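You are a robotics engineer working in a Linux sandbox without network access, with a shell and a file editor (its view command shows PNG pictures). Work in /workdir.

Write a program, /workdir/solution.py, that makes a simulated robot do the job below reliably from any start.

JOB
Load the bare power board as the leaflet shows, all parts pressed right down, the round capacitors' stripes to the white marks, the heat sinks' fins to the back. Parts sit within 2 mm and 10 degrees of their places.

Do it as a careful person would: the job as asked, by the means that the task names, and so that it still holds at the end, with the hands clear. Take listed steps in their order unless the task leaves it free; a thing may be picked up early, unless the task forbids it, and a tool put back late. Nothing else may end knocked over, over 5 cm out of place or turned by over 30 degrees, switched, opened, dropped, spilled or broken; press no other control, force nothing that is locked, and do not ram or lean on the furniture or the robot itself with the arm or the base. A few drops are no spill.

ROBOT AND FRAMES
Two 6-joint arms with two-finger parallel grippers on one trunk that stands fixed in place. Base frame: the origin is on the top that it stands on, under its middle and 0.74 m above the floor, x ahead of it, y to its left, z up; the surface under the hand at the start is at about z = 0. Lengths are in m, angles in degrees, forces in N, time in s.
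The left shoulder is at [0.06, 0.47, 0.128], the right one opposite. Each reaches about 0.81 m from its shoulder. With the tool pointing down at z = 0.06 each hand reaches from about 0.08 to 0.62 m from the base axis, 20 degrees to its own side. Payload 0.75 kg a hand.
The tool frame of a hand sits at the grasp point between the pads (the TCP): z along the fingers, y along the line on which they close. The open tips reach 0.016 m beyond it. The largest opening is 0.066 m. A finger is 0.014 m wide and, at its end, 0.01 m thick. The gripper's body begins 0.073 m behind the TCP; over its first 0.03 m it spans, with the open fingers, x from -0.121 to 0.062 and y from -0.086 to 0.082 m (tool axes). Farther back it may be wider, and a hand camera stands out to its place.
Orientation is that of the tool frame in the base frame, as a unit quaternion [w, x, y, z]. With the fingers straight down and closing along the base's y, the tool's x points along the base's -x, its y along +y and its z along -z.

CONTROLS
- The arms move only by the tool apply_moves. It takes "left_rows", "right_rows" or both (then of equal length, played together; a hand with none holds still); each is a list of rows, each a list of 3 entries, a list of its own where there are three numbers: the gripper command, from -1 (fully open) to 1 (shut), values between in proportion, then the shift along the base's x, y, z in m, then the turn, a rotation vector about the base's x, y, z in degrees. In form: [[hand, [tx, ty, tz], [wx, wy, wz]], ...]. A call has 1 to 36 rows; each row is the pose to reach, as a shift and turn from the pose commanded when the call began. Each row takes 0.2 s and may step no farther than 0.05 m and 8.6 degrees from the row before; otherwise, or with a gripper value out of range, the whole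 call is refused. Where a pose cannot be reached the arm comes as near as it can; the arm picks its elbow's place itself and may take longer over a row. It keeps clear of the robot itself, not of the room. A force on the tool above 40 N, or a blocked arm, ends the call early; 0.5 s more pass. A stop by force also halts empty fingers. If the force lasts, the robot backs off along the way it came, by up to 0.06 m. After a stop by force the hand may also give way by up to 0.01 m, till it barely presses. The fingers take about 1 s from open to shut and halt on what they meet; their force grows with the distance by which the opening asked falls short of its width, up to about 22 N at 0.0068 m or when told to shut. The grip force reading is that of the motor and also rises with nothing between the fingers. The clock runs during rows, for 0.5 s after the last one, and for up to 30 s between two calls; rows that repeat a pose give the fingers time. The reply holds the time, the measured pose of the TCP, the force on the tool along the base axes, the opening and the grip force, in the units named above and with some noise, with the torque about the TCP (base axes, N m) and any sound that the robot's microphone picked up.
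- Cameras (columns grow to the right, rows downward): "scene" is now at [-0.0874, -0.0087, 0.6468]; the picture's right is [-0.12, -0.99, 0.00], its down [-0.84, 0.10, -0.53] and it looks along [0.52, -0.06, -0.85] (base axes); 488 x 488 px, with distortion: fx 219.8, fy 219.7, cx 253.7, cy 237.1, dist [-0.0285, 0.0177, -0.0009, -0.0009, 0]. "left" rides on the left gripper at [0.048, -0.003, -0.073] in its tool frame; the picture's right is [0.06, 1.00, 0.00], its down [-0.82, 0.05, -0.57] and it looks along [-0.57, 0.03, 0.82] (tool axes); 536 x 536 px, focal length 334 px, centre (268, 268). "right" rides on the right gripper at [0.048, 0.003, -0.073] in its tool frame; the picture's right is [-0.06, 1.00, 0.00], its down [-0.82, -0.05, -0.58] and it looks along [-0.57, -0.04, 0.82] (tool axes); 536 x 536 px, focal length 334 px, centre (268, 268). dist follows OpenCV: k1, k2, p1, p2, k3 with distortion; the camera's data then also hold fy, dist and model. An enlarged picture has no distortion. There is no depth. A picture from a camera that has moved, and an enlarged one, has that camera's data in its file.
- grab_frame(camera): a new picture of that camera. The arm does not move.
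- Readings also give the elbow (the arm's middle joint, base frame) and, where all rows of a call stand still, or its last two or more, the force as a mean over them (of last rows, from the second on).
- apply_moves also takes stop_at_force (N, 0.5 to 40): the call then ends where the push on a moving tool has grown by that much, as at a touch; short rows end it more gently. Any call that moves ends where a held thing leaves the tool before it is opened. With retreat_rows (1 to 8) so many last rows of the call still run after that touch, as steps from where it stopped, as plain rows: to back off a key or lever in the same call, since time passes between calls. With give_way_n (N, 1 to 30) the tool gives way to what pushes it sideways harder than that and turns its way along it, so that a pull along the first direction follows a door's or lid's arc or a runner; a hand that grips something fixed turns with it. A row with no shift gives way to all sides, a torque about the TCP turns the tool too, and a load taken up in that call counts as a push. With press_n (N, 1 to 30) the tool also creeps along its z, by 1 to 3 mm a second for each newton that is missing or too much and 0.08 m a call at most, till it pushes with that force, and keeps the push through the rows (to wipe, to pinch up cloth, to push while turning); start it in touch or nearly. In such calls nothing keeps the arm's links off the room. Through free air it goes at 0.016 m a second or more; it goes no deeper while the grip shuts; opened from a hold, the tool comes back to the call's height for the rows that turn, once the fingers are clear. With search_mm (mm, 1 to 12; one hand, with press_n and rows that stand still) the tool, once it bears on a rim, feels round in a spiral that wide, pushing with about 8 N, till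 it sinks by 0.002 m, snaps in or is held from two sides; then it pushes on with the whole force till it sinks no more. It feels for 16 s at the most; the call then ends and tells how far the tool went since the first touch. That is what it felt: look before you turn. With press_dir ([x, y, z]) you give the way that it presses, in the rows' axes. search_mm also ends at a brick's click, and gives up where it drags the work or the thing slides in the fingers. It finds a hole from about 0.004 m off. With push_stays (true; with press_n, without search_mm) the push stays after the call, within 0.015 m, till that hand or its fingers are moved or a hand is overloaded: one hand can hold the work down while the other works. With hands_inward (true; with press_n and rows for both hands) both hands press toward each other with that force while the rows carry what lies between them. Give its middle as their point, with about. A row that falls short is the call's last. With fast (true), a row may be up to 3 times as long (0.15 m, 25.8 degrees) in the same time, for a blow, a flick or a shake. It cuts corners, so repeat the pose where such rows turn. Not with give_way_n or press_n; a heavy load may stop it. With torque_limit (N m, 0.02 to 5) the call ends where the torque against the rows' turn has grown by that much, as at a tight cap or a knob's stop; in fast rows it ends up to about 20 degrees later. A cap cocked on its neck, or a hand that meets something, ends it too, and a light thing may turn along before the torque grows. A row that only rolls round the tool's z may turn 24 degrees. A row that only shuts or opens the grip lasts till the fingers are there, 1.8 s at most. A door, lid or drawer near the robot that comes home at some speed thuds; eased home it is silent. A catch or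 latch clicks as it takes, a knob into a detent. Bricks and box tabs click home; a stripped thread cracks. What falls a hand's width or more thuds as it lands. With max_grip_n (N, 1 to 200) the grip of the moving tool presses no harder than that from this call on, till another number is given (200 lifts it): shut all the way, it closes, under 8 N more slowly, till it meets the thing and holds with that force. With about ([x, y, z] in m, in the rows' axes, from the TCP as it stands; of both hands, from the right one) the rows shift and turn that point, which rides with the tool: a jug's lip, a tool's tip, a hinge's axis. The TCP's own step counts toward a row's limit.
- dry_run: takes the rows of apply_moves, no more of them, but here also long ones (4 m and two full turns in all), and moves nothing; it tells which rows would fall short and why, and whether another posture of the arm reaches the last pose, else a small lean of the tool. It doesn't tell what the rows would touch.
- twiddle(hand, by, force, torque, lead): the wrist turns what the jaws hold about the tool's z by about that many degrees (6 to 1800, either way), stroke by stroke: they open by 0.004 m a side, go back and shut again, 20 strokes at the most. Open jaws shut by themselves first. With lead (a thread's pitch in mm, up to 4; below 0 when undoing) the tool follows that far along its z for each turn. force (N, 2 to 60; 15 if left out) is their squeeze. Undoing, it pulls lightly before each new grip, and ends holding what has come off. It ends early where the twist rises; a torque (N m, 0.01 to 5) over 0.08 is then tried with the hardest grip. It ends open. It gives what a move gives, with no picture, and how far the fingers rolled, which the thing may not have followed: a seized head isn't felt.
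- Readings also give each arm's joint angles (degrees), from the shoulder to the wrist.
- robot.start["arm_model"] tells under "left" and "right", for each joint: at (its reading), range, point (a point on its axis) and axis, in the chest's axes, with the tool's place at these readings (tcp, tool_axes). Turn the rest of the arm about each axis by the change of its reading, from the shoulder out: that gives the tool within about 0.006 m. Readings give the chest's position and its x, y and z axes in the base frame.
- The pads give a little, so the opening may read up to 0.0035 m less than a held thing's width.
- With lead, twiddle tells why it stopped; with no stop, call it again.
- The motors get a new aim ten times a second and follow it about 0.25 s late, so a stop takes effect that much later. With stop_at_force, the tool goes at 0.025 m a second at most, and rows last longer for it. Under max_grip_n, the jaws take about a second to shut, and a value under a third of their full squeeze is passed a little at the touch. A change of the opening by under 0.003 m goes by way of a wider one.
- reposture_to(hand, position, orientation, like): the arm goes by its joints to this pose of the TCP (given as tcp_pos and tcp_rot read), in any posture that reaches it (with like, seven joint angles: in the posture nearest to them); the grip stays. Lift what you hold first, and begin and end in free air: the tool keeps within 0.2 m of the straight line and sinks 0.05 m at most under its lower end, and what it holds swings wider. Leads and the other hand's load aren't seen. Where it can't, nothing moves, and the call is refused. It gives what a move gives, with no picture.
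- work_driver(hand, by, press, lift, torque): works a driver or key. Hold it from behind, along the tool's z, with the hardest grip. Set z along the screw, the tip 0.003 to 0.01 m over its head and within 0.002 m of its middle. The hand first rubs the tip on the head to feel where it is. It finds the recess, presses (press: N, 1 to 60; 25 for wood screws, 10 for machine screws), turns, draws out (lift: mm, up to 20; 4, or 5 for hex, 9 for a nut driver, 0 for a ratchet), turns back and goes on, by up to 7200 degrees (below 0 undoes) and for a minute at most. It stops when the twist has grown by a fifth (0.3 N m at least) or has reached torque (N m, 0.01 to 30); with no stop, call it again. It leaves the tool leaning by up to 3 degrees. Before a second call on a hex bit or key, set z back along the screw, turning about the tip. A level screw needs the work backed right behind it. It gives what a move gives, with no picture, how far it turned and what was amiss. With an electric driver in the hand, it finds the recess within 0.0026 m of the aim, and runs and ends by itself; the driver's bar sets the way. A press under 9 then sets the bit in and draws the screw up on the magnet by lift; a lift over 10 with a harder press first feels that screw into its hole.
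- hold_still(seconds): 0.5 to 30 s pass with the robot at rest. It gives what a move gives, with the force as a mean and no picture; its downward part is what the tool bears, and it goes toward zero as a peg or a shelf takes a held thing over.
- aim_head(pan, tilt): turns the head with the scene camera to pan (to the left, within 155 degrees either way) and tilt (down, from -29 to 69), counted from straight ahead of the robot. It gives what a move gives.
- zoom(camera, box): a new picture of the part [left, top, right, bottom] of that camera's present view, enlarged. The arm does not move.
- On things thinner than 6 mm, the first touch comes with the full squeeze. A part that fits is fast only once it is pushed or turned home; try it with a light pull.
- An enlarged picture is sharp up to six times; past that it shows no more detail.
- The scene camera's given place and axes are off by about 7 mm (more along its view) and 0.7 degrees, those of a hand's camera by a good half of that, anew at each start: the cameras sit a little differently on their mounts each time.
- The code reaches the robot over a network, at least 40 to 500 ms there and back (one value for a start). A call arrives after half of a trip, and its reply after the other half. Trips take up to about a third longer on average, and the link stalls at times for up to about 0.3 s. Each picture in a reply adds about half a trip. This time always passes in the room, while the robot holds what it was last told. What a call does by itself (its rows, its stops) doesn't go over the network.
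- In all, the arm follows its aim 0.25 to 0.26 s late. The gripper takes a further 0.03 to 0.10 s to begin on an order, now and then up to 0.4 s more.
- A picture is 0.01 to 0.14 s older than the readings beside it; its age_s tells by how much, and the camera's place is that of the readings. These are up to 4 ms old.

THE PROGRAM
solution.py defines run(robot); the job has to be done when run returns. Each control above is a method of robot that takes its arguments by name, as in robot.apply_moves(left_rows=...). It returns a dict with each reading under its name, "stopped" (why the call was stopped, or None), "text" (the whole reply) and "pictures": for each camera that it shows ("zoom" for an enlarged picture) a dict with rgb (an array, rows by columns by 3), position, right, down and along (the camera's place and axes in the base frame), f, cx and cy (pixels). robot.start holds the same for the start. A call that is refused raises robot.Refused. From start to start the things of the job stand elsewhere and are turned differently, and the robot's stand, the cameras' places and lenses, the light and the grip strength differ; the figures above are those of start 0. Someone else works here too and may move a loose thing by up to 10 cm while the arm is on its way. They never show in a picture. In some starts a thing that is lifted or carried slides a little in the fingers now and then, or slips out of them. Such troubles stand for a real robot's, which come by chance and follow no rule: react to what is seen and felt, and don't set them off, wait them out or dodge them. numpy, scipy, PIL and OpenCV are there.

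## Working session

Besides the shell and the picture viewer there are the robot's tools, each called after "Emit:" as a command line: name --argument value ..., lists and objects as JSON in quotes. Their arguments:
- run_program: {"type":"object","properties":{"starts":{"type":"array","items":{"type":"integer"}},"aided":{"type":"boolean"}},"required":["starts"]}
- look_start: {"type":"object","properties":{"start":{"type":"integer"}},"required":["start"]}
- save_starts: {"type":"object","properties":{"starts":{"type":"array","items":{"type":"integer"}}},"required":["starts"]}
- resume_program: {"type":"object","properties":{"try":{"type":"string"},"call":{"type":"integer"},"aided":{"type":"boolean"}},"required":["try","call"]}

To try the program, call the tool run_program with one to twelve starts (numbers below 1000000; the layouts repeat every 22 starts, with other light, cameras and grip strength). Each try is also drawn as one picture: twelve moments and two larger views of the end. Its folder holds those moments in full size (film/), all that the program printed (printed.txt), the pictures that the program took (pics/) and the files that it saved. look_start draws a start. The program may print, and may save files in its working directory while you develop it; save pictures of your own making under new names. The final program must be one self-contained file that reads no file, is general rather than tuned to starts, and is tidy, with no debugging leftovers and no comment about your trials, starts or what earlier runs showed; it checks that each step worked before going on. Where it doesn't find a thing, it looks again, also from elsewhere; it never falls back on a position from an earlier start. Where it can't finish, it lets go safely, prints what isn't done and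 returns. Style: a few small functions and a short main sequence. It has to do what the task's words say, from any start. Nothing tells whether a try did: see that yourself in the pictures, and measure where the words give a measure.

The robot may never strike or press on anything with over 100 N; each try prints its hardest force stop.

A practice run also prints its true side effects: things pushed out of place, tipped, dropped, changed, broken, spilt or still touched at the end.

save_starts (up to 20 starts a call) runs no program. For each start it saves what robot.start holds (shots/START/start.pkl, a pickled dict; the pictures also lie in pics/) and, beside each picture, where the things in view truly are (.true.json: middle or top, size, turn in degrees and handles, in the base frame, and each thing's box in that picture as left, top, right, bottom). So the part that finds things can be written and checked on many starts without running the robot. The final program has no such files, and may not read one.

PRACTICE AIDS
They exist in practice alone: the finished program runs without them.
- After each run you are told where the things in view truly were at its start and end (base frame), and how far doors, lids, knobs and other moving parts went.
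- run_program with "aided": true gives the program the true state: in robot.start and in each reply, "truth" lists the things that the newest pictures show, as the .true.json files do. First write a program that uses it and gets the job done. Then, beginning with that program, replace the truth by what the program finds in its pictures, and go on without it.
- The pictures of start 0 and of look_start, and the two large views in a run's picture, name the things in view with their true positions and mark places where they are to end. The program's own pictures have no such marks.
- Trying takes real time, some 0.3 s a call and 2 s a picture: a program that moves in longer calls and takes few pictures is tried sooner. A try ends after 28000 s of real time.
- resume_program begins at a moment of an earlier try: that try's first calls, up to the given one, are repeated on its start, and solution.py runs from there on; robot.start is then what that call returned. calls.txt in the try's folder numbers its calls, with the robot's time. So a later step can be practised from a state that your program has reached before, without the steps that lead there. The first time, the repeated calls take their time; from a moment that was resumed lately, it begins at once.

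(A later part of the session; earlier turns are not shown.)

```bash
cd /workdir; for s in 167 170; do echo == $s; awk '/checkpoint/{f=1} f' runs/031_start$s/log.txt | grep -v -E " (overview) " | grep -v -E "spot fuse (-?[0-9]|1[0-9]) " | head -36 | cut -c1-150; done; echo == 175; grep -E "main transformer" runs/031_start175/log.txt | grep -v -E "spot main transformer -" | head -24 | cut -c1-150
```

```text
== 167
112 408 checkpoint ==== filled 0 loose 22 cpu 298 rss 220 wall 04:26
114 423 first fuse 16 0.53 at (429.5 173.0 17.8) moved (-0.3 -0.1 -0.0) (-68.1 117.2 -79.8)
128 445 first fuse 8 0.51 at (171.4 98.3 22.0) moved (-3.1 0.8 -0.1) (51.5 154.0 -47.0)
130 449 first fuse 8 0.57 at (231.9 113.7 51.9) moved (-4.1 0.1 0.2) (-163.7 61.6 -3.6)
136 452 spot fuse 25 0.49 at (480.6 -58.8 19.9) moved (0.0 0.0 -0.0) (0.0 0.0 0.0)
139 464 first fuse 28 0.39 at (486.8 -69.7 16.0) moved (3.5 -9.2 -1.7) (-170.0 -7.5 23.0)
141 467 first fuse -3 0.32 at (392.4 -108.8 7.0) moved (-12.0 1.0 -6.7) (-73.9 -21.4 -28.0)
145 472 spot fuse 32 0.73 at (434.6 167.3 9.6) moved (0.0 0.0 0.0) (-0.0 -0.0 0.0)
147 478 first fuse 38 0.78 at (434.1 167.5 10.3) moved (0.6 0.1 -1.3) (4.1 4.1 -0.9)
149 485 examine fuse 68 0.70 at (434.2 167.3 9.5) moved (0.1 -0.2 -0.8) (-18.0 6.8 -176.0)
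149 485 pick fuse 5.57 left (0.0 1.0 -0.0) (0.0 0.0 1.0) (0.0 -1.0 0.0) (0.0 4.2 -0.0)
151 490 again fuse 36 0.75 at (434.3 167.2 9.5) moved (0.1 -0.0 -0.0) (0.1 -0.1 0.0)
153 492 reached (0.4 0.4 -0.7) (0.8 0.0 2.8)
154 493 touched (0.5 -0.3 -2.4) (0.1 0.5 5.9)
155 494 pinch fuse 0.00 6.30 (-0.2 -0.7 -1.6)(0.0 0.3 -0.0)
the fingers missed the fuse; trying again
155 494 checkpoint ==== filled 0 loose 22 cpu 339 rss 220 wall 04:29
159 500 first fuse -3 0.20 at (434.4 178.5 7.0) moved (0.1 11.2 -2.5) (-50.4 102.4 -23.4)
187 544 first fuse 4 0.47 at (221.2 110.5 29.1) moved (10.2 -10.6 -11.3) (-90.8 46.1 28.0)
189 552 first fuse 2 0.43 at (316.0 -12.3 50.0) moved (-8.1 7.3 2.9) (-75.8 27.0 20.8)
191 555 first fuse 2 0.52 at (268.9 -29.9 33.6) moved (-10.1 -9.5 -13.2) (-98.0 -21.2 24.0)
193 560 first fuse 8 0.61 at (362.3 169.7 44.2) moved (-12.0 0.3 -6.3) (93.1 -126.7 23.6)
195 564 examine fuse 3 0.50 at (361.2 163.6 44.7) moved (-1.1 -6.0 0.6) (30.5 -23.9 -2.9)
198 570 spot fuse 39 0.82 at (468.3 107.5 9.0) moved (0.0 -0.0 0.0) (0.0 -0.0 0.0)
200 574 first fuse 42 0.86 at (468.3 106.6 9.9) moved (0.4 -0.8 0.1) (26.0 -110.0 -138.5)
202 580 examine fuse 68 0.74 at (469.0 107.1 7.4) moved (0.7 0.4 -2.5) (-124.8 -108.4 57.3)
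202 580 room fuse (469.0 107.1 7.4)(21.4 -103.1 -92.0)
204 593 again fuse 34 0.73 at (469.1 107.2 7.4) moved (0.0 0.2 -0.0) (0.0 0.1 0.2)
208 598 reached (0.9 0.2 -0.9) (3.4 -3.8 2.7)
209 598 touched (0.7 0.1 0.1) (-4.6 4.3 8.5)
210 600 pinch fuse 5.10 6.30 (-0.5 -0.8 1.0)(0.1 -0.1 0.1)
212 601 inspect fuse 20 0.69 at (7.2 0.2 20.3) moved (-0.2 0.2 1.6) (-0.3 -2.0 0.5)
219 622 first fuse 29 0.68 at (242.8 -202.5 18.9) moved (1.3 1.4 -1.2) (-4.1 -169.9 9.2)
221 627 examine fuse 53 0.65 at (243.1 -201.6 17.5) moved (0.3 0.8 -1.4) (4.3 174.9 -11.6)
221 627 room fuse (243.1 -201.6 17.5)(68.8 69.2 67.5)
223 639 again fuse 37 0.77 at (243.0 -201.3 17.5) moved (-0.1 0.3 0.1) (-0.3 0.0 0.6)
== 170
109 397 checkpoint ==== filled 0 loose 23 cpu 276 rss 219 wall 04:24
111 403 first fuse 40 0.81 at (374.6 190.6 11.2) moved (0.2 0.8 0.2) (140.1 6.8 -1.5)
113 410 examine fuse 47 0.63 at (375.0 190.5 10.2) moved (0.4 -0.1 -1.0) (4.7 -1.3 -0.1)
113 410 room fuse (375.0 190.5 10.2)(89.9 3.4 -1.5)
115 422 again fuse 20 0.43 at (380.3 193.1 13.3) moved (5.2 2.6 3.2) (0.0 -0.8 0.6)
the fuse has moved; trying again
115 422 checkpoint ==== filled 0 loose 23 cpu 285 rss 219 wall 04:25
118 428 first fuse 39 0.80 at (374.6 191.2 9.3) moved (-0.5 0.7 -0.9) (172.0 8.8 -13.3)
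120 436 examine fuse 58 0.62 at (374.5 190.8 10.1) moved (-0.1 -0.4 0.8) (-10.7 109.7 -140.1)
120 436 room fuse (374.5 190.8 10.1)(-2.5 127.1 127.1)
122 446 again fuse 20 0.45 at (380.4 193.3 13.2) moved (5.9 2.5 3.1) (-0.0 0.9 -0.7)
the fuse has moved; trying again
122 446 checkpoint ==== filled 0 loose 23 cpu 292 rss 219 wall 04:25
125 452 first fuse 37 0.79 at (374.7 191.5 9.2) moved (0.2 0.7 -0.9) (-8.2 52.6 -170.9)
127 460 examine fuse 60 0.63 at (374.5 190.9 10.6) moved (-0.3 -0.6 1.4) (50.6 -3.6 -4.6)
127 460 room fuse (374.5 190.9 10.6)(90.0 0.1 1.7)
129 470 again fuse 21 0.43 at (380.3 193.1 13.3) moved (5.9 2.2 2.7) (-0.0 0.7 -0.6)
the fuse has moved; trying again
129 470 checkpoint ==== filled 0 loose 23 cpu 299 rss 222 wall 04:26
133 480 first fuse 15 0.53 at (375.7 188.8 8.1) moved (1.2 -2.0 -2.4) (-117.9 5.7 3.3)
135 485 first fuse 6 0.46 at (230.3 68.4 14.8) moved (5.0 8.3 -5.8) (-59.8 -5.5 -13.1)
137 488 first fuse 6 0.46 at (231.7 47.3 19.8) moved (4.5 1.9 -2.3) (-2.6 9.1 61.7)
156 492 spot fuse 22 0.63 at (378.0 190.3 9.0) moved (0.0 0.0 -0.0) (0.0 -0.0 0.0)
159 522 first fuse 21 0.59 at (373.0 192.9 19.9) moved (-2.0 -0.2 -1.7) (-22.9 -76.3 76.2)
161 526 examine fuse 36 0.56 at (374.7 191.1 11.1) moved (1.7 -1.8 -8.8) (-171.2 -3.2 20.1)
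161 526 room fuse (374.7 191.1 11.1)(-6.3 126.8 127.0)
164 539 again fuse 22 0.62 at (373.9 191.8 12.0) moved (-0.8 0.8 0.9) (-0.0 0.0 -6.1)
169 545 reached (-0.6 -1.3 -2.8) (4.8 -6.0 9.4)
the fingers did not get round the fuse; trying again
169 545 checkpoint ==== filled 0 loose 22 cpu 334 rss 222 wall 04:29
172 550 first fuse 39 0.80 at (374.5 191.1 9.2) moved (0.6 -0.7 -2.8) (-4.0 -12.5 -171.1)
174 558 examine fuse 61 0.67 at (374.2 190.7 10.2) moved (-0.4 -0.5 1.0) (-2.2 137.1 104.2)
174 558 room fuse (374.2 190.7 10.2)(-2.7 127.0 127.1)
there is no room to grasp the fuse; trying again
174 558 checkpoint ==== filled 0 loose 22 cpu 340 rss 222 wall 04:30
176 563 first fuse 36 0.75 at (373.8 189.6 8.9) moved (-0.4 -1.0 -1.3) (-15.2 -121.5 -123.3)
== 175
no main transformer was found; trying again
no main transformer was found; trying again
no main transformer was found; trying again
no main transformer was found; trying again
no main transformer was found; trying again
no main transformer was found; trying again
not done: main transformer, heat sink, heat sink, reservoir capacitor, reservoir capacitor
```

```bash
cd /workdir; wc -l src/*; ls runs | tail -20; ls dev
```

```text
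   160 src/00_head.py
   202 src/10_shapes.py
   395 src/20_vision.py
    76 src/25_board.py
   185 src/30_arm.py
   267 src/35_rig.py
    77 src/40_calibrate.py
    94 src/42_bench.py
   163 src/45_survey.py
   249 src/50_plan.py
   183 src/60_skills.py
   184 src/70_seat.py
   136 src/90_main.py
  2371 total
029_start3
029_start30
029_start8
030_start113
030_start135
030_start47
030_start69
030_start91
031_start156
031_start159
031_start163
031_start167
031_start168
031_start169
031_start170
031_start171
031_start172
031_start173
031_start174
031_start175
__pycache__
build.py
cal0.py
cal1.py
dbg
ex.py
exp1.py
exp10.py
exp11.py
exp12.py
exp13.py
exp14.py
exp15.py
exp2.py
exp3.py
exp4.py
exp5.py
exp6.py
exp7.py
exp8.py
exp9.py
fake.py
harness.py
kin0.py
lay.py
lib.py
mont.py
old
seats.py
sect.py
show.py
sim.py
src_031
src_before_019
src_before_027
src_before_029
st2.py
stiff.py
t1.py
t10.py
t11.py
t12.py
t13.py
t14.py
t15.py
t16.py
t17.py
t18.py
t19.py
t2.py
t20.py
t21.py
t22.py
t23.py
t24.py
t25.py
t26.py
t27.py
t28.py
t3.py
t4.py
t5.py
t6.py
t7.py
t8.py
t9.py
t_board.py
t_clip.py
t_cls.py
t_cls2.py
t_cov.py
t_cov2.py
t_creep.py
t_creep2.py
t_dims.py
t_fit.py
t_fix.py
t_follow.py
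t_joint.py
t_joint2.py
t_lea.py
t_over.py
t_plan.py
t_prof.py
t_raw.py
t_self.py
t_short.py
t_spots.py
t_stripe.py
t_sur.py
t_x.py
watch.py
```

```bash
cd /workdir; cat src/00_head.py src/10_shapes.py src/20_vision.py
```

```text
"""Loads the bare power board as its leaflet shows.

The hand cameras are first calibrated on the board's print. Every part is then found by fitting
its shape to pictures, picked up, passed between the hands until it is held the right way up,
guided into its holes by sight, pressed home and checked. Lengths are in mm, angles in radians,
poses are 4x4 matrices. A part's frame has its origin in the middle of its seat, z up.
"""
from collections import namedtuple
from contextlib import suppress
from functools import cached_property, lru_cache
from itertools import permutations, product, takewhile

import cv2
import numpy as np
from scipy.optimize import least_squares
from scipy.spatial import ConvexHull, HalfspaceIntersection
from scipy.spatial.distance import cdist
from scipy.spatial.transform import Rotation

cv2.setNumThreads(1)
X, Y, Z = np.eye(3)
DEG = np.pi / 180
norm = np.linalg.norm


class Trouble(Exception):
    """A step did not work."""


class DeadEnd(Trouble):
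    """There is no way on from here."""


class Lost(Trouble):
    """A part is not where it was thought to be."""

    def __init__(self, part, how):
        super().__init__(f"the {part.name} {how}")
        self.part = part


# ---------------------------------------------------------------- geometry

def pose(rotation=np.eye(3), place=(0, 0, 0)):
    rotation, place = np.asarray(rotation, float), np.asarray(place, float)
    T = np.zeros(np.broadcast_shapes(rotation.shape[:-2], place.shape[:-1]) + (4, 4))
    T[..., :3, :3], T[..., :3, 3], T[..., 3, 3] = rotation, place, 1
    return T


def shift(vector):
    return pose(place=vector)


def spin(axis, angle):
    """Rotation matrices about a coordinate axis (0, 1, 2)."""
    angle = np.asarray(angle, float)
    R = np.zeros(angle.shape + (3, 3))
    i, j = (axis + 1) % 3, (axis + 2) % 3
    R[..., axis, axis] = 1
    R[..., i, i] = R[..., j, j] = np.cos(angle)
    R[..., j, i] = np.sin(angle)
    R[..., i, j] = -np.sin(angle)
    return R


def turn(rotvec, about=(0, 0, 0)):
    R = cv2.Rodrigues(np.array(rotvec, float))[0]
    return pose(R, about - R @ about)


def nudge(x):
    return shift(x[3:]) @ turn(x[:3])


def rotvec(T):
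    return Rotation.from_matrix(T[..., :3, :3]).as_rotvec()


def inv(T):
    R = np.swapaxes(T[..., :3, :3], -1, -2)
    return pose(R, -(R @ T[..., :3, 3:])[..., 0])


def apply(T, points):
    points = np.asarray(points, float)
    if points.ndim == 1:
        return T[..., :3, :3] @ points + T[..., :3, 3]
    return points @ np.swapaxes(T[..., :3, :3], -1, -2) + T[..., None, :3, 3]


def unit(v):
    return v / (norm(v, axis=-1, keepdims=True) + 1e-12)


def cross(a, b):
    return a[..., [1, 2, 0]] * b[..., [2, 0, 1]] - a[..., [2, 0, 1]] * b[..., [1, 2, 0]]


def facing(z):
    """A rotation whose z axis is the given direction."""
    x = unit(cross(X if abs(z[0]) < 0.8 else Y, z))
    return np.stack([x, cross(z, x), z], 1)


def directions(n):
    """Evenly spread unit vectors."""
    z = 1 - (2 * np.arange(n) + 1) / n
    angle = np.arange(n) * np.pi * (3 - 5 ** 0.5)
    return np.c_[np.sqrt(1 - z * z) * np.cos(angle), np.sqrt(1 - z * z) * np.sin(angle), z]


class Solid:
    """The convex hull of some points."""

    def __init__(self, corners, planes=None):
        if planes is None:
            hull = ConvexHull(corners)
            corners, planes = hull.points[hull.vertices], np.unique(hull.equations.round(5), axis=0)
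        self.corners, self.planes = corners, planes

    def at(self, T):
        return Solid(apply(T, self.corners), self.planes @ inv(T))

    def widened(self, margin):
        """The solid grown sideways."""
        return Solid(self.corners, self.planes - np.outer(norm(self.planes[:, :2], axis=1), (0, 0, 0, margin)))

    def distance(self, points):
        """A lower bound of each point's distance, negative inside."""
        return (self.planes[:, :3] @ points.T + self.planes[:, 3:]).max(0)


def box(x, y, z):
    return Solid(np.array(list(product(x, y, z)), float))


def clearance(points, solids, enough=20.0):
    """The distance of each point from the nearest solid, as far as it is less than enough."""
    flat = np.ascontiguousarray(points.reshape(-1, 3).T, np.float32)
    result = np.full(flat.shape[1], enough, np.float32)
    least, most = flat.min(1, initial=1e9), flat.max(1, initial=-1e9)
    for solid in solids:
        low, high = solid.corners.min(0) - enough, solid.corners.max(0) + enough
        if (low < most).all() and (high > least).all():
            near = np.flatnonzero(((flat > np.float32(low)[:, None]) & (flat < np.float32(high)[:, None])).all(0))
            result[near] = np.minimum(result[near], solid.distance(flat[:, near].T))
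    return result.reshape(points.shape[:-1])


def blocked(points, eye, solids, slack=0.0):
    """Which points are hidden from the eye by the solids."""
    planes = np.concatenate([s.planes for s in solids]).astype(np.float32)
    first = np.cumsum([0] + [len(s.planes) for s in solids[:-1]])
    here = planes[:, :3] @ points.T.astype(np.float32) + (planes[:, 3:] + slack)
    rate = (planes[:, :3] @ eye + planes[:, 3] + slack).astype(np.float32)[:, None] - here
    t = -here / np.where(rate == 0, 1e-9, rate)
    enter = np.maximum.reduceat(np.where(rate < 0, t, 0), first).clip(0)
    leave = np.minimum.reduceat(np.where(rate >= 0, t, 1), first).clip(None, 1)
    return (enter < leave).any(0)
# ---------------------------------------------------------------- the parts' shapes

Piece = namedtuple("Piece", "corners colour mark", defaults=[False])
PIN = 5.0


def block(x, y, z, colour, bevel=0.0, mark=False):
    """A box with bevelled edges; each extent is a (low, high) pair or a width about zero."""
    low, high = np.array([e if np.ndim(e) else (-e / 2, e / 2) for e in (x, y, z)], float).T
    signs = np.array(list(product((-1, 1), repeat=3)))
    corners = [(low + high) / 2 + signs * ((high - low) / 2 - bevel * (1 - axis)) for axis in (X, Y, Z)]
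    return Piece(np.concatenate(corners), colour, mark)


def lathe(profile, colour, axis=2, at=(0, 0, 0), arc=np.pi, sides=32, mark=False):
    """A round body from (radius, height) pairs; with an arc, only the sector about +x."""
    angles = np.linspace(-arc, arc, max(3, round(sides * arc / np.pi)) + 1)
    points = np.array([(r * np.cos(a), r * np.sin(a), h) for r, h in profile for a in angles])
    return Piece(np.roll(points, axis + 1, axis=1) + at, colour, mark)


def cut(piece, axis, level):
    """The piece flattened where it comes closer to zero than the level."""
    corners = piece.corners.copy()
    corners[:, axis] = np.sign(level) * np.maximum(np.sign(level) * corners[:, axis], abs(level))
    return piece._replace(corners=corners)


def pins(x, y=0.0, radius=0.6):
    profile = [(0.15, -PIN), (radius, 1.5 - PIN), (radius, 0)]
    spots = product((-x, x), {-y, y})
    return [lathe(profile, "pin", at=(a, b, 0), sides=8) for a, b in spots]


def header(length, colour):
    return [block(length, 10, (0, 3.5), colour, 0.6),
            block(length, 10, (3.5, 13), colour, 0.3),
            block(length - 2.8, 7.2, (12, 13.05), "hollow", mark=True)]


def can(radius, height, colour):
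    r, h = radius, height
    return [lathe([(r - 0.6, 0), (r, 0.6), (r, 2), (r - 0.5, 2.6)], colour),
            lathe([(r - 0.5, 2.6), (r, 3.6), (r, h - 1), (r - 1, h)], colour),
            lathe([(r * 0.6, 4), (r + 0.1, 4), (r + 0.1, h - 1), (r - 0.95, h + 0.1), (r * 0.6, h + 0.1)],
                  "stripe", arc=32.7 * DEG, mark=True),
            lathe([(r * 0.62, h - 1), (r * 0.62, h + 0.15)], "metal", mark=True)]


def transformer(base, core, tape, coil, colour):
    winding = block(*coil, colour, 2.0)
    (length, thickness, height), foot = core, base[2][1]
    return [block(*base, "black", 0.7), block(length - 0.2, thickness, (foot, height - 0.1), "black", 1.0),
            block(length, tape, (foot + 1, height), colour, 0.3, mark=True),
            cut(winding, 1, thickness / 2), cut(winding, 1, -thickness / 2)]


def line_choke():
    profile = [(1.2, 5), (4.1, 7.8), (4.1, 19), (2.6, 21.5)]
    coils = [cut(lathe(profile, "copper", at=(x, side * 4.4, 0), sides=16), 1, side * 3.7)
             for x in (-5.1, 5.1) for side in (-1, 1)]
    return [block(26, 18, (0, 4), "black", 0.7), block(26, 7.4, (4, 25), "black", 1.0), *coils]


def ring_choke():
    middle = (0, 0, 15)
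    return [block(22.4, 14.2, (0, 3), "black", 0.7),
            lathe([(9.8, -5.7), (11.1, -3.8), (12, -1.3), (12, 1.3), (11.1, 3.8), (9.8, 5.7)], "copper", 1, middle),
            lathe([(7.6, -5.8), (7.6, 5.8)], "hollow", 1, middle, sides=16)]


def heat_sink():
    fins = [block((x - 0.65, x + 0.65), (1.5, 10.5), (0, 30), "metal") for x in np.linspace(-22.35, 22.35, 8)]
    return [block(46, 3, (0, 30), "metal"), *fins, block(10, (-6, -1.5), (0.3, 16), "black", 0.5),
            lathe([(2.3, -6.6), (2.3, -6)], "metal", 1, (0, 0, 12), sides=16, mark=True)]


def fuse():
    caps = [lathe([(3.15, side * 9.5), (3.15, side * 15)], "metal", 0, sides=16) for side in (-1, 1)]
    return [lathe([(3, -9.5), (3, 9.5)], "ceramic", 0, sides=16), *caps]


def cover():
    return [block(39, 15, (0, 13), "green", 0.6), block(34.4, 10, (-0.05, 1), "hollow", mark=True)]


def wrap(points):
    """A solid of at most 26 faces around the points."""
    normals = unit(np.array([n for n in product((-1, 0, 1), repeat=3) if any(n)], float))
    planes = np.c_[normals, -(points @ normals.T).max(0)]
    return Solid(HalfspaceIntersection(planes, points.mean(0)).intersections, planes)


class Shape:
    """Convex pieces, with samples of their edges and faces for fitting to pictures."""

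    def __init__(self, pieces):
        self.pieces = pieces
        self.solids = [Solid(p.corners) for p in pieces]
        self.corners = np.concatenate([p.corners for p in pieces])
        body = np.concatenate([p.corners for p in pieces if p.colour != "pin" and not p.mark])
        self.middle = (body.min(0) + body.max(0)) / 2
        self.half = np.ptp(body, axis=0) / 2
        self.radius = norm(self.corners - self.middle, axis=1).max()
        self.colours = sorted({p.colour for p in pieces})
        self.hull = wrap(self.corners)

    def edges_of(self, k):
        """Rows of point, tangent, both faces' normals, weight as an outline, weight as a crease."""
        piece, rows = self.pieces[k], []
        hull = ConvexHull(piece.corners)
        for face, others in enumerate(hull.neighbors):
            for corner, other in enumerate(others):
                n1, n2 = hull.equations[[face, other], :3]
                if other > face and n1 @ n2 < 0.9995:
                    a, b = piece.corners[np.delete(hull.simplices[face], corner)]
                    count = int(norm(b - a) / 0.9) + 1
                    step = norm(b - a) / count * (1.5 if piece.colour == "pin" else 1)
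                    crease = 0 if n1 @ n2 > 0.8 or piece.colour == "pin" else 0.2 if n1 @ n2 > 0.5 else 0.45
                    crease = 1 if piece.mark and n1 @ n2 < 0.3 else crease
                    rows += [[*(a + (b - a) * (i + 0.5) / count), *unit(b - a), *n1, *n2, step, step * crease]
                             for i in range(count)]
        rows = np.array(rows)
        for j, other in enumerate(self.pieces):
            if j != k:
                depth = -self.solids[j].distance(rows[:, :3])
                rows[depth > 0.04, 12:] = 0
                rows[depth > -0.2, 12:] *= 0.3 if other.colour == piece.colour else 1
        return rows[rows[:, 12] > 0]

    def faces_of(self, k):
        """Rows of point, normal times area, colour number."""
        piece, rng = self.pieces[k], np.random.default_rng(0)
        hull = ConvexHull(piece.corners)
        corners = piece.corners[hull.simplices]
        area = norm(cross(corners[:, 1] - corners[:, 0], corners[:, 2] - corners[:, 0]), axis=1) / 2
        count = int(area.sum() / 4) + 1
        face = np.searchsorted(np.cumsum(area), (np.arange(count) + 0.5) / count * area.sum())
        points = np.einsum("ni,nij->nj", rng.dirichlet([1, 1, 1], count), corners[face])
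        rows = np.c_[points, hull.equations[face, :3] * area.sum() / count,
                     np.full(count, self.colours.index(piece.colour))]
        buried = [solid.distance(points) < 0.01 for j, solid in enumerate(self.solids) if j != k]
        return rows[~np.any(buried, axis=0)]

    @cached_property
    def edges(self):
        return np.concatenate([self.edges_of(k) for k in range(len(self.pieces))])

    @cached_property
    def faces(self):
        return np.concatenate([self.faces_of(k) for k in range(len(self.pieces))])

    def edges_from(self, eye):
        """Points, tangents and weights of the edges that show from an eye in the shape's frame."""
        rows = self.edges
        sight = eye - rows[:, :3]
        front1, front2 = (rows[:, 6:9] * sight).sum(1) > 0, (rows[:, 9:12] * sight).sum(1) > 0
        weight = np.where(front1 != front2, rows[:, 12], rows[:, 13] * front1)
        rows, weight = rows[weight > 0], weight[weight > 0]
        shown = ~blocked(rows[:, :3], eye, self.solids, 0.12)
        rows, weight = rows[shown], weight[shown]
        weight = weight * norm(cross(rows[:, 3:6], unit(eye - rows[:, :3])), axis=1)
        flat = (unit(rows[:, :3] - eye) @ facing(unit(self.middle - eye)))[:, :2] * norm(self.middle - eye)
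        cells = np.unique(np.floor(flat / 1.3) @ (1, 1000), return_inverse=True)[1]
        return rows[:, :3], rows[:, 3:6], weight / np.maximum(1, np.bincount(cells, weight)[cells] / 1.7)

    @staticmethod
    def signal(view, lines, normals):
        return view.contrast(lines, normals[:, None])

    def faces_from(self, eye):
        """Points, apparent areas and colour numbers of the faces that show from an eye."""
        area = (self.faces[:, 3:6] * unit(eye - self.faces[:, :3])).sum(1)
        rows, area = self.faces[area > 0], area[area > 0]
        shown = ~blocked(rows[:, :3], eye, self.solids, 0.03)
        return rows[shown, :3], area[shown], rows[shown, 6].astype(int)


SHAPES = {name: Shape(pieces) for name, pieces in {
    "fuse": fuse(),
    "fuse cover": cover(),
    "output header": header(28, "white") + pins(10),
    "mains header": header(16, "orange") + pins(4),
    "bridge rectifier": [block(22, 6, (0, 19), "black", 0.9)] + pins(7.55),
    "relay": [block(20, 16, (0, 17), "teal", 0.9)] + pins(6.25),
    "mains capacitor": [block(26, 11, (0, 19), "yellow", 1.0)] + pins(11.25),
    "ring choke": ring_choke() + pins(6.25),
    "line choke": line_choke() + pins(7.5),
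    "output capacitor": can(8, 25, "blue") + pins(3.75, radius=0.5),
    "standby transformer": transformer((21.6, 20, (0, 3.2)), (24, 8.8, 20), 5.2, (16, 17.6, (4, 16.6)), "red")
    + pins(7.5, 7),
    "main transformer": transformer((36, 34, (0, 3.5)), (40, 15, 30), 9.2, (27, 30, (4, 25.5)), "yellow")
    + pins(12.5, 13),
    "heat sink": heat_sink() + pins(19, radius=0.9),
    "reservoir capacitor": can(12.5, 35, "brown") + pins(5),
< truncated lines 356-459 >
...elf, pixels, normals):
        """Strength of the edges that run across the normals."""
        dx, dy = (sample(s, pixels) for s in self.slopes)
        nx, ny = normals[..., :1].astype(np.float32), normals[..., 1:].astype(np.float32)
        across, along = dx * nx + dy * ny, dx * ny - dy * nx
        return np.sqrt(np.maximum(np.einsum("...c,...c", across, across) - 3 * np.einsum("...c,...c", along, along), 0))


def support(contrast):
    return contrast ** 2 / (contrast ** 2 + 0.06 ** 2)


def probe(view, points, tangents, reach, steps=10):
    """Pixels on short lines across the given edges, the lines' directions in the picture and in space."""
    pixels = view.project(points)
    along = unit(view.project(points + 0.1 * tangents) - pixels)
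    normals = along[:, ::-1] * (-1, 1)
    scale = view.focal / ((points - view.eye) @ view.camera[:3, 2])
    offsets = np.linspace(-reach, reach, 2 * steps + 1)
    lines = pixels[:, None] + normals[:, None] * (scale[:, None] * offsets)[..., None]
    flat = (pixels - view.centre) / view.focal
    ways = np.c_[normals, -(normals * flat).sum(1)] @ view.camera[:3, :3].T
    return lines, normals, ways


def best_peak(profiles, reach, quality):
    """Offset and merit of the best peak of each profile, the nearer ones being preferred."""
    offsets = np.linspace(-reach, reach, profiles.shape[1])
    left, middle, right = profiles[:, :-2], profiles[:, 1:-1], profiles[:, 2:]
    merit = quality(middle) * ((middle >= left) & (middle > right)) * np.exp(-2 * (offsets[1:-1] / reach) ** 2)
    row, k = np.arange(len(profiles)), merit.argmax(1)
    bend = np.minimum((left - 2 * middle + right)[row, k], -1e-6)
    fine = np.clip(0.5 * (left - right)[row, k] / bend, -0.5, 0.5)
    return offsets[k + 1] + fine * (offsets[1] - offsets[0]), merit[row, k]


def solve_step(jacobian, offsets, weights, scale, stiffness, pull):
    """A robust Gauss-Newton step; the prior has the given stiffness and wants the step `pull`."""
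    x = np.zeros(jacobian.shape[1])
    for _ in range(3):
        w = weights / (1 + ((offsets - jacobian @ x) / scale) ** 2)
        x = np.linalg.solve(jacobian.T @ (jacobian * w[:, None]) + stiffness,
                            jacobian.T @ (w * offsets) + stiffness @ pull)
    return x


def shown_edges(shape, T, view):
    points, tangents, weights = shape.edges_from(apply(inv(T), view.eye))
    keep = view.shows(apply(T, points))
    return points[keep], tangents[keep], weights[keep]


def trust(degrees, mm, axes=np.eye(3)):
    """The stiffness of a prior pose that may be off by so much about and along each of the axes."""
    axes = np.kron(np.eye(2), axes)
    return axes * 0.4 / np.r_[np.ones(3) * degrees * DEG, np.ones(3) * mm] ** 2 @ axes.T


def refine(shape, T, views, reaches=(2.5, 2, 1.5, 1, 0.7, 0.5), stiffness=trust(20, 4.5)):
    """Moves a pose until the shape's edges lie on those in the views."""
    start = T
    for count, reach in enumerate(reaches):
        if count % 2 == 0:
            edges = [shown_edges(shape, T, view) for view in views]
        middle, rows = apply(T, shape.middle), []
        for view, (points, tangents, weights) in zip(views, edges):
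            if len(points):
                points = apply(T, points)
                lines, normals, ways = probe(view, points, tangents @ T[:3, :3].T, reach)
                offsets, merit = best_peak(shape.signal(view, lines, normals), reach,
                                           lambda c: support(c) * (0.6 + 0.4 * np.tanh(c / 0.4)))
                rows.append(np.c_[cross(points - middle, ways), ways, offsets, merit * weights])
        if not rows:
            break
        rows = np.concatenate(rows)
        pull = np.r_[rotvec(start @ inv(T)), apply(start, shape.middle) - middle]
        x = solve_step(rows[:, :6], rows[:, 6], rows[:, 7], reach / 2.5, stiffness, pull)
        T = shift(x[3:]) @ turn(x[:3], middle) @ T
    return T


def edge_merit(shape, T, view, reach=0.55):
    """The shape's edge points that should show in a view, their weights and how clearly they do."""
    points, tangents, weights = shown_edges(shape, T, view)
    if not len(points):
        return points, weights, weights
    lines, normals, _ = probe(view, apply(T, points), tangents @ T[:3, :3].T, reach, 5)
    return points, weights, best_peak(shape.signal(view, lines, normals), reach, support)[1]


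def face_evidence(shape, T, view, edges):
    """Faces should have their colours, and the plain ones no edges but the shape's own."""
    points, areas, colours = shape.faces_from(apply(inv(T), view.eye))
    points = apply(T, points)
    areas, pixels = areas * view.shows(points), view.project(points)
    column, row = pixels.round().astype(int).clip(0, len(view.rgb) - 1).T
    apart = cdist(pixels, view.project(apply(T, edges))).min(1) * norm(T[:3, 3] - view.eye) / view.focal
    busy = (apart > 1.2) * support(norm(np.c_[view.slopes[0][row, column], view.slopes[1][row, column]], axis=1) / 1.5)
    gains = {colour: colour_gain(view.hsv[row, column], colour) for colour in shape.colours}
    if "stripe" in gains and areas.any():
        pale = np.log(view.rgb[row, column].min(1) + 25.0)
        gains["stripe"] *= soft((np.percentile(pale[areas > 0], 25) + 0.6 - pale) / 0.12)
    return sum((areas * (colours == k)) @ (gains[c] - 0.5 * busy * (c not in UNEVEN)) for k, c in enumerate(shape.colours))


def seen_share(shape, points, weights, merit):
    """The share of the edges that are seen; a fuse must show its caps, and a ring's turns blur its outline."""
    share = weights @ merit / (weights.sum() + 1e-6)
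    if shape is SHAPES["fuse"]:
        rims = weights * np.isin(abs(points[:, 0]).round(2), (9.5, 15))
        return min(share, 0.3 + rims @ merit / (rims.sum() + 1e-6))
    return share + 0.07 * (shape is SHAPES["ring choke"])


def judge(shape, T, views):
    """The evidence that the shape has this pose, and the share of its edges that are seen."""
    edges = [edge_merit(shape, T, view) for view in views]
    score = sum(weights @ (merit - 0.35) + face_evidence(shape, T, view, points)
                for view, (points, weights, merit) in zip(views, edges) if len(points))
    return score, seen_share(shape, *map(np.concatenate, zip(*edges)))


@lru_cache(maxsize=None)
def templates(shape):
    """Sparse outlines and colours of a shape from all sides, for the coarse search."""
    def spread(weights, count):
        return np.searchsorted(np.cumsum(weights), (np.arange(count) + 0.5) / count * weights.sum())

    result = []
    for sight in directions(200):
        R, eye = facing(sight).T, shape.middle - 200 * sight
        points, tangents, weights = shape.edges_from(eye)
        spots, areas, colours = shape.faces_from(eye)
        i, j = spread(weights, 56), spread(areas, 20)
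        local = (np.r_[points[i], spots[j]] - shape.middle) @ R.T
        flat = (local[:, 0] + 1j * local[:, 1]) / (1 + local[:, 2] / 200)
        heading = tangents[i] @ R.T
        result.append((R, flat, np.arctan2(heading[:, 0], -heading[:, 1]), colours[j], weights.sum(), areas.sum()))
    return [np.array(column) for column in zip(*result)]


def evidence_maps(shape, view, frame, size):
    """Edge evidence in 12 directions, then colour evidence, on a 1 mm grid in the frame's x-y plane."""
    flat = View(view.flattened(view.rgb, frame, 0.2, 5 * size + 2), 1, (0, 0), frame)
    dx, dy = flat.slopes
    xx, yy, xy = (dx * dx).sum(-1), (dy * dy).sum(-1), (dx * dy).sum(-1)
    strength = support(np.sqrt(np.hypot(xx - yy, 2 * xy)) / 1.5)
    heading = np.arctan2(2 * xy, xx - yy)
    maps = []
    for angle in np.arange(12) * np.pi / 6:
        match = cv2.blur(strength * np.exp(4 * (np.cos(heading - angle) - 1)), (2, 2))
        near = cv2.dilate(match, np.ones((5, 5)))[2::5, 2::5]
        maps.append(0.5 * near + 0.5 * cv2.dilate(near, cv2.getStructuringElement(cv2.MORPH_CROSS, (3, 3))))
    maps += [colour_gain(flat.hsv[2::5, 2::5], colour) * 5 + 0.5 for colour in shape.colours]
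    return (np.array(maps).clip(0, 1) * 255).astype(np.uint8)


def guesses(shape, view, place, slack, count):
    """The likeliest rough poses of a shape whose middle appears within slack of a place."""
    frame = pose(facing(unit(place - view.eye)), place)
    size = int(shape.radius * 1.1 + slack + 2)
    maps = evidence_maps(shape, view, frame, size)
    windows = np.lib.stride_tricks.sliding_window_view(maps, (2 * slack + 1,) * 2, axis=(1, 2))
    rotations, flat, heading, colours, length, area = templates(shape)
    found = []
    for angle in np.arange(30) * np.pi / 15:
        at = flat * np.exp(1j * angle) + (size - slack) * (1 + 1j)
        layer = np.c_[np.round((heading + angle) / np.pi * 12).astype(int) % 12, colours + 12]
        values = windows[layer, at.imag.round().astype(int), at.real.round().astype(int)].reshape(*at.shape, -1)
        edge = values[:, :56].sum(1, dtype=np.uint16) / np.float32(56 * 255)
        tint = values[:, 56:].sum(1, dtype=np.uint16) / np.float32(20 * 255)
        score = (edge - 0.42) * length[:, None] + (tint - 0.5) / 5 * area[:, None]
        for k in np.argsort(-score.max(1))[:12]:
            row, column = divmod(score[k].argmax(), 2 * slack + 1)
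            T = frame @ pose(spin(2, angle) @ rotations[k], (column - slack, row - slack, 0)) @ shift(-shape.middle)
            found.append((score[k].max(), T))
    return distinct(shape, found, count, 20 * DEG, 4)


def distinct(shape, scored, count, angle, distance):
    """The best poses of (score, pose) pairs, without near copies."""
    chosen = []
    for _, T in sorted(scored, key=lambda pair: -pair[0]):
        if not any(np.sum(T[:3, :3] * (U @ twin)[:3, :3]) > 1 + 2 * np.cos(angle)
                   and norm(apply(T, shape.middle) - apply(U, shape.middle)) < distance
                   for U in chosen for twin in twins(shape)):
            chosen.append(T)
            if len(chosen) == count:
                break
    return chosen


@lru_cache(maxsize=None)
def twins(shape):
    """The turns that leave a shape looking the same."""
    if shape is SHAPES["fuse"]:
        return [turn(a * X) @ turn(b * Z) for a in np.arange(12) * np.pi / 6 for b in (0, np.pi)]
    return [np.eye(4)] + [turn(np.pi * Z)] * all(shape is not SHAPES[name] for name in ("heat sink", *CANS))


@lru_cache(maxsize=None)
def lookalikes(shape):
    """The turns that leave a shape's body in about the same space."""
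    if round_axis(shape) == 2:
        turns = [spin(0, a) @ spin(2, b) for a in (0, np.pi) for b in np.arange(24) * np.pi / 12]
    else:
        turns = [R for R in Rotation.create_group("O").as_matrix() if abs(abs(R) @ shape.half - shape.half).max() < 3.6]
    return distinct(shape, [(0, pose(R, shape.middle - R @ shape.middle)) for R in turns], 48, 0.1, 1)


Fit = namedtuple("Fit", "score share pose")


def score_of(fit):
    return fit.score


def convincing(fit):
    return fit.score > 8 and fit.share + min(fit.score, 80) / 1000 > 0.555


def unless_beaten(fit, other):
    return other if other.score > fit.score + 10 else fit


def best_fit(shape, starts, views, **options):
    poses = [refine(shape, T, views, **options) for T in starts]
    return max((Fit(*judge(shape, T, views), T) for T in poses), key=score_of)


def best_way_round(shape, fit, views):
    """Tries a fitted shape the other ways round in which it fills about the same space."""
    starts = [fit.pose @ other for other in lookalikes(shape)]
    return max(fit, best_fit(shape, starts, views, reaches=(1.5, 1.5, 1.2, 1, 1, 0.7, 0.7, 0.5)), key=score_of)


def laid_flat(shape, T):
    """The nearest pose in which one of the shape's axes is upright."""
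    k = abs(T[2, :3]).argmax()
    axis = T[:3, k] * np.sign(T[2, k])
    return turn(unit(cross(axis, Z)) * np.arccos(min(axis[2], 1)), apply(T, shape.middle)) @ T


def spot_fit(shape, views, place, slack, count, starts=()):
    """The best of so many tries at fitting a shape near a place."""
    rough = guesses(shape, views[-1], place, slack, count)
    flat = distinct(shape, [(-k, laid_flat(shape, T)) for k, T in enumerate(rough)], count // 2, 8 * DEG, 2)
    return best_fit(shape, [*starts, *rough, *flat], views)


def locate(shape, views, place, slack, starts=()):
    """The pose of a shape that lies near a place, whichever way up it is."""
    return by_stripe(shape, best_way_round(shape, spot_fit(shape, views, place, slack, 12, starts), views), views)


def promising(shape, poses, moves, view, count):
    """Of all the poses shifted by all the moves, those whose edges lie best on the picture's."""
    scored = []
    for T in poses:
        points, tangents, weights = shown_edges(shape, T, view)
        if len(points):
            lines, normals, ways = probe(view, apply(T, points), tangents @ T[:3, :3].T, 9, 60)
            profiles = cv2.dilate(support(view.contrast(lines, normals[:, None])), np.ones((1, 5)))
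            crossings = (ways @ moves.T / 0.15 + 60).round().astype(int).clip(0, 120)
            scores = weights @ (np.take_along_axis(profiles, crossings, 1) - 0.45)
            scored += [(scores[k], shift(moves[k]) @ T) for k in np.argsort(-scores)[:15]]
    return distinct(shape, scored, count, 5 * DEG, 1.5)


def follow_up(shape, T, view, turns, plane, stiffness):
    """The fit of a shape that is still at a pose, or was turned and then shifted a little in a plane."""
    moves = np.array(list(product(np.arange(-6, 6.1, 0.6), repeat=2))) @ plane
    stayed = best_fit(shape, [T], [view], stiffness=stiffness)
    starts = promising(shape, [turned @ T for turned in turns], moves, view, 5)
    moved = best_fit(shape, [T, *starts], [view], reaches=(1.5, 1.2, 1, 0.8, 0.6, 0.5), stiffness=stiffness)
    nearer = apply(moved.pose - T, shape.middle) @ unit(view.eye - T[:3, 3])
    return moved if moved.score > stayed.score + 3 + 2 * abs(nearer) else stayed


def stripe_angle(shape, T, view):
    """How far round a can's top its stripe is from where this pose has it; zero if that does not show."""
    angles = np.arange(-180, 180, 5) * DEG
    ring = apply(T, spin(2, angles)[:, :, 0] * 0.78 * shape.half[0] + 2 * shape.half[2] * Z)
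    if round_axis(shape) != 2 or unit(view.eye - ring[0]) @ T[:3, 2] < 0.5 or not view.shows(ring).all():
        return 0.0
    pale = np.log(sample(view.rgb, view.project(ring)).min(1) + 25.0)
    weights = (pale - np.median(pale)).clip(0) ** 2
    direction = weights @ np.exp(1j * angles)
    return np.angle(direction) if abs(direction) > max(0.3, 0.7 * weights.sum()) else 0.0


def by_stripe(shape, fit, views):
    """A can's fit turned to where a view shows its stripe."""
    for view in views:
        angle = stripe_angle(shape, fit.pose, view)
        if abs(angle) > 12 * DEG:
            note("stripe", angle / DEG)
            return best_fit(shape, [fit.pose @ turn(angle * Z)], views, reaches=(1, 0.7, 0.5), stiffness=trust(6, 1))
    return fit
```

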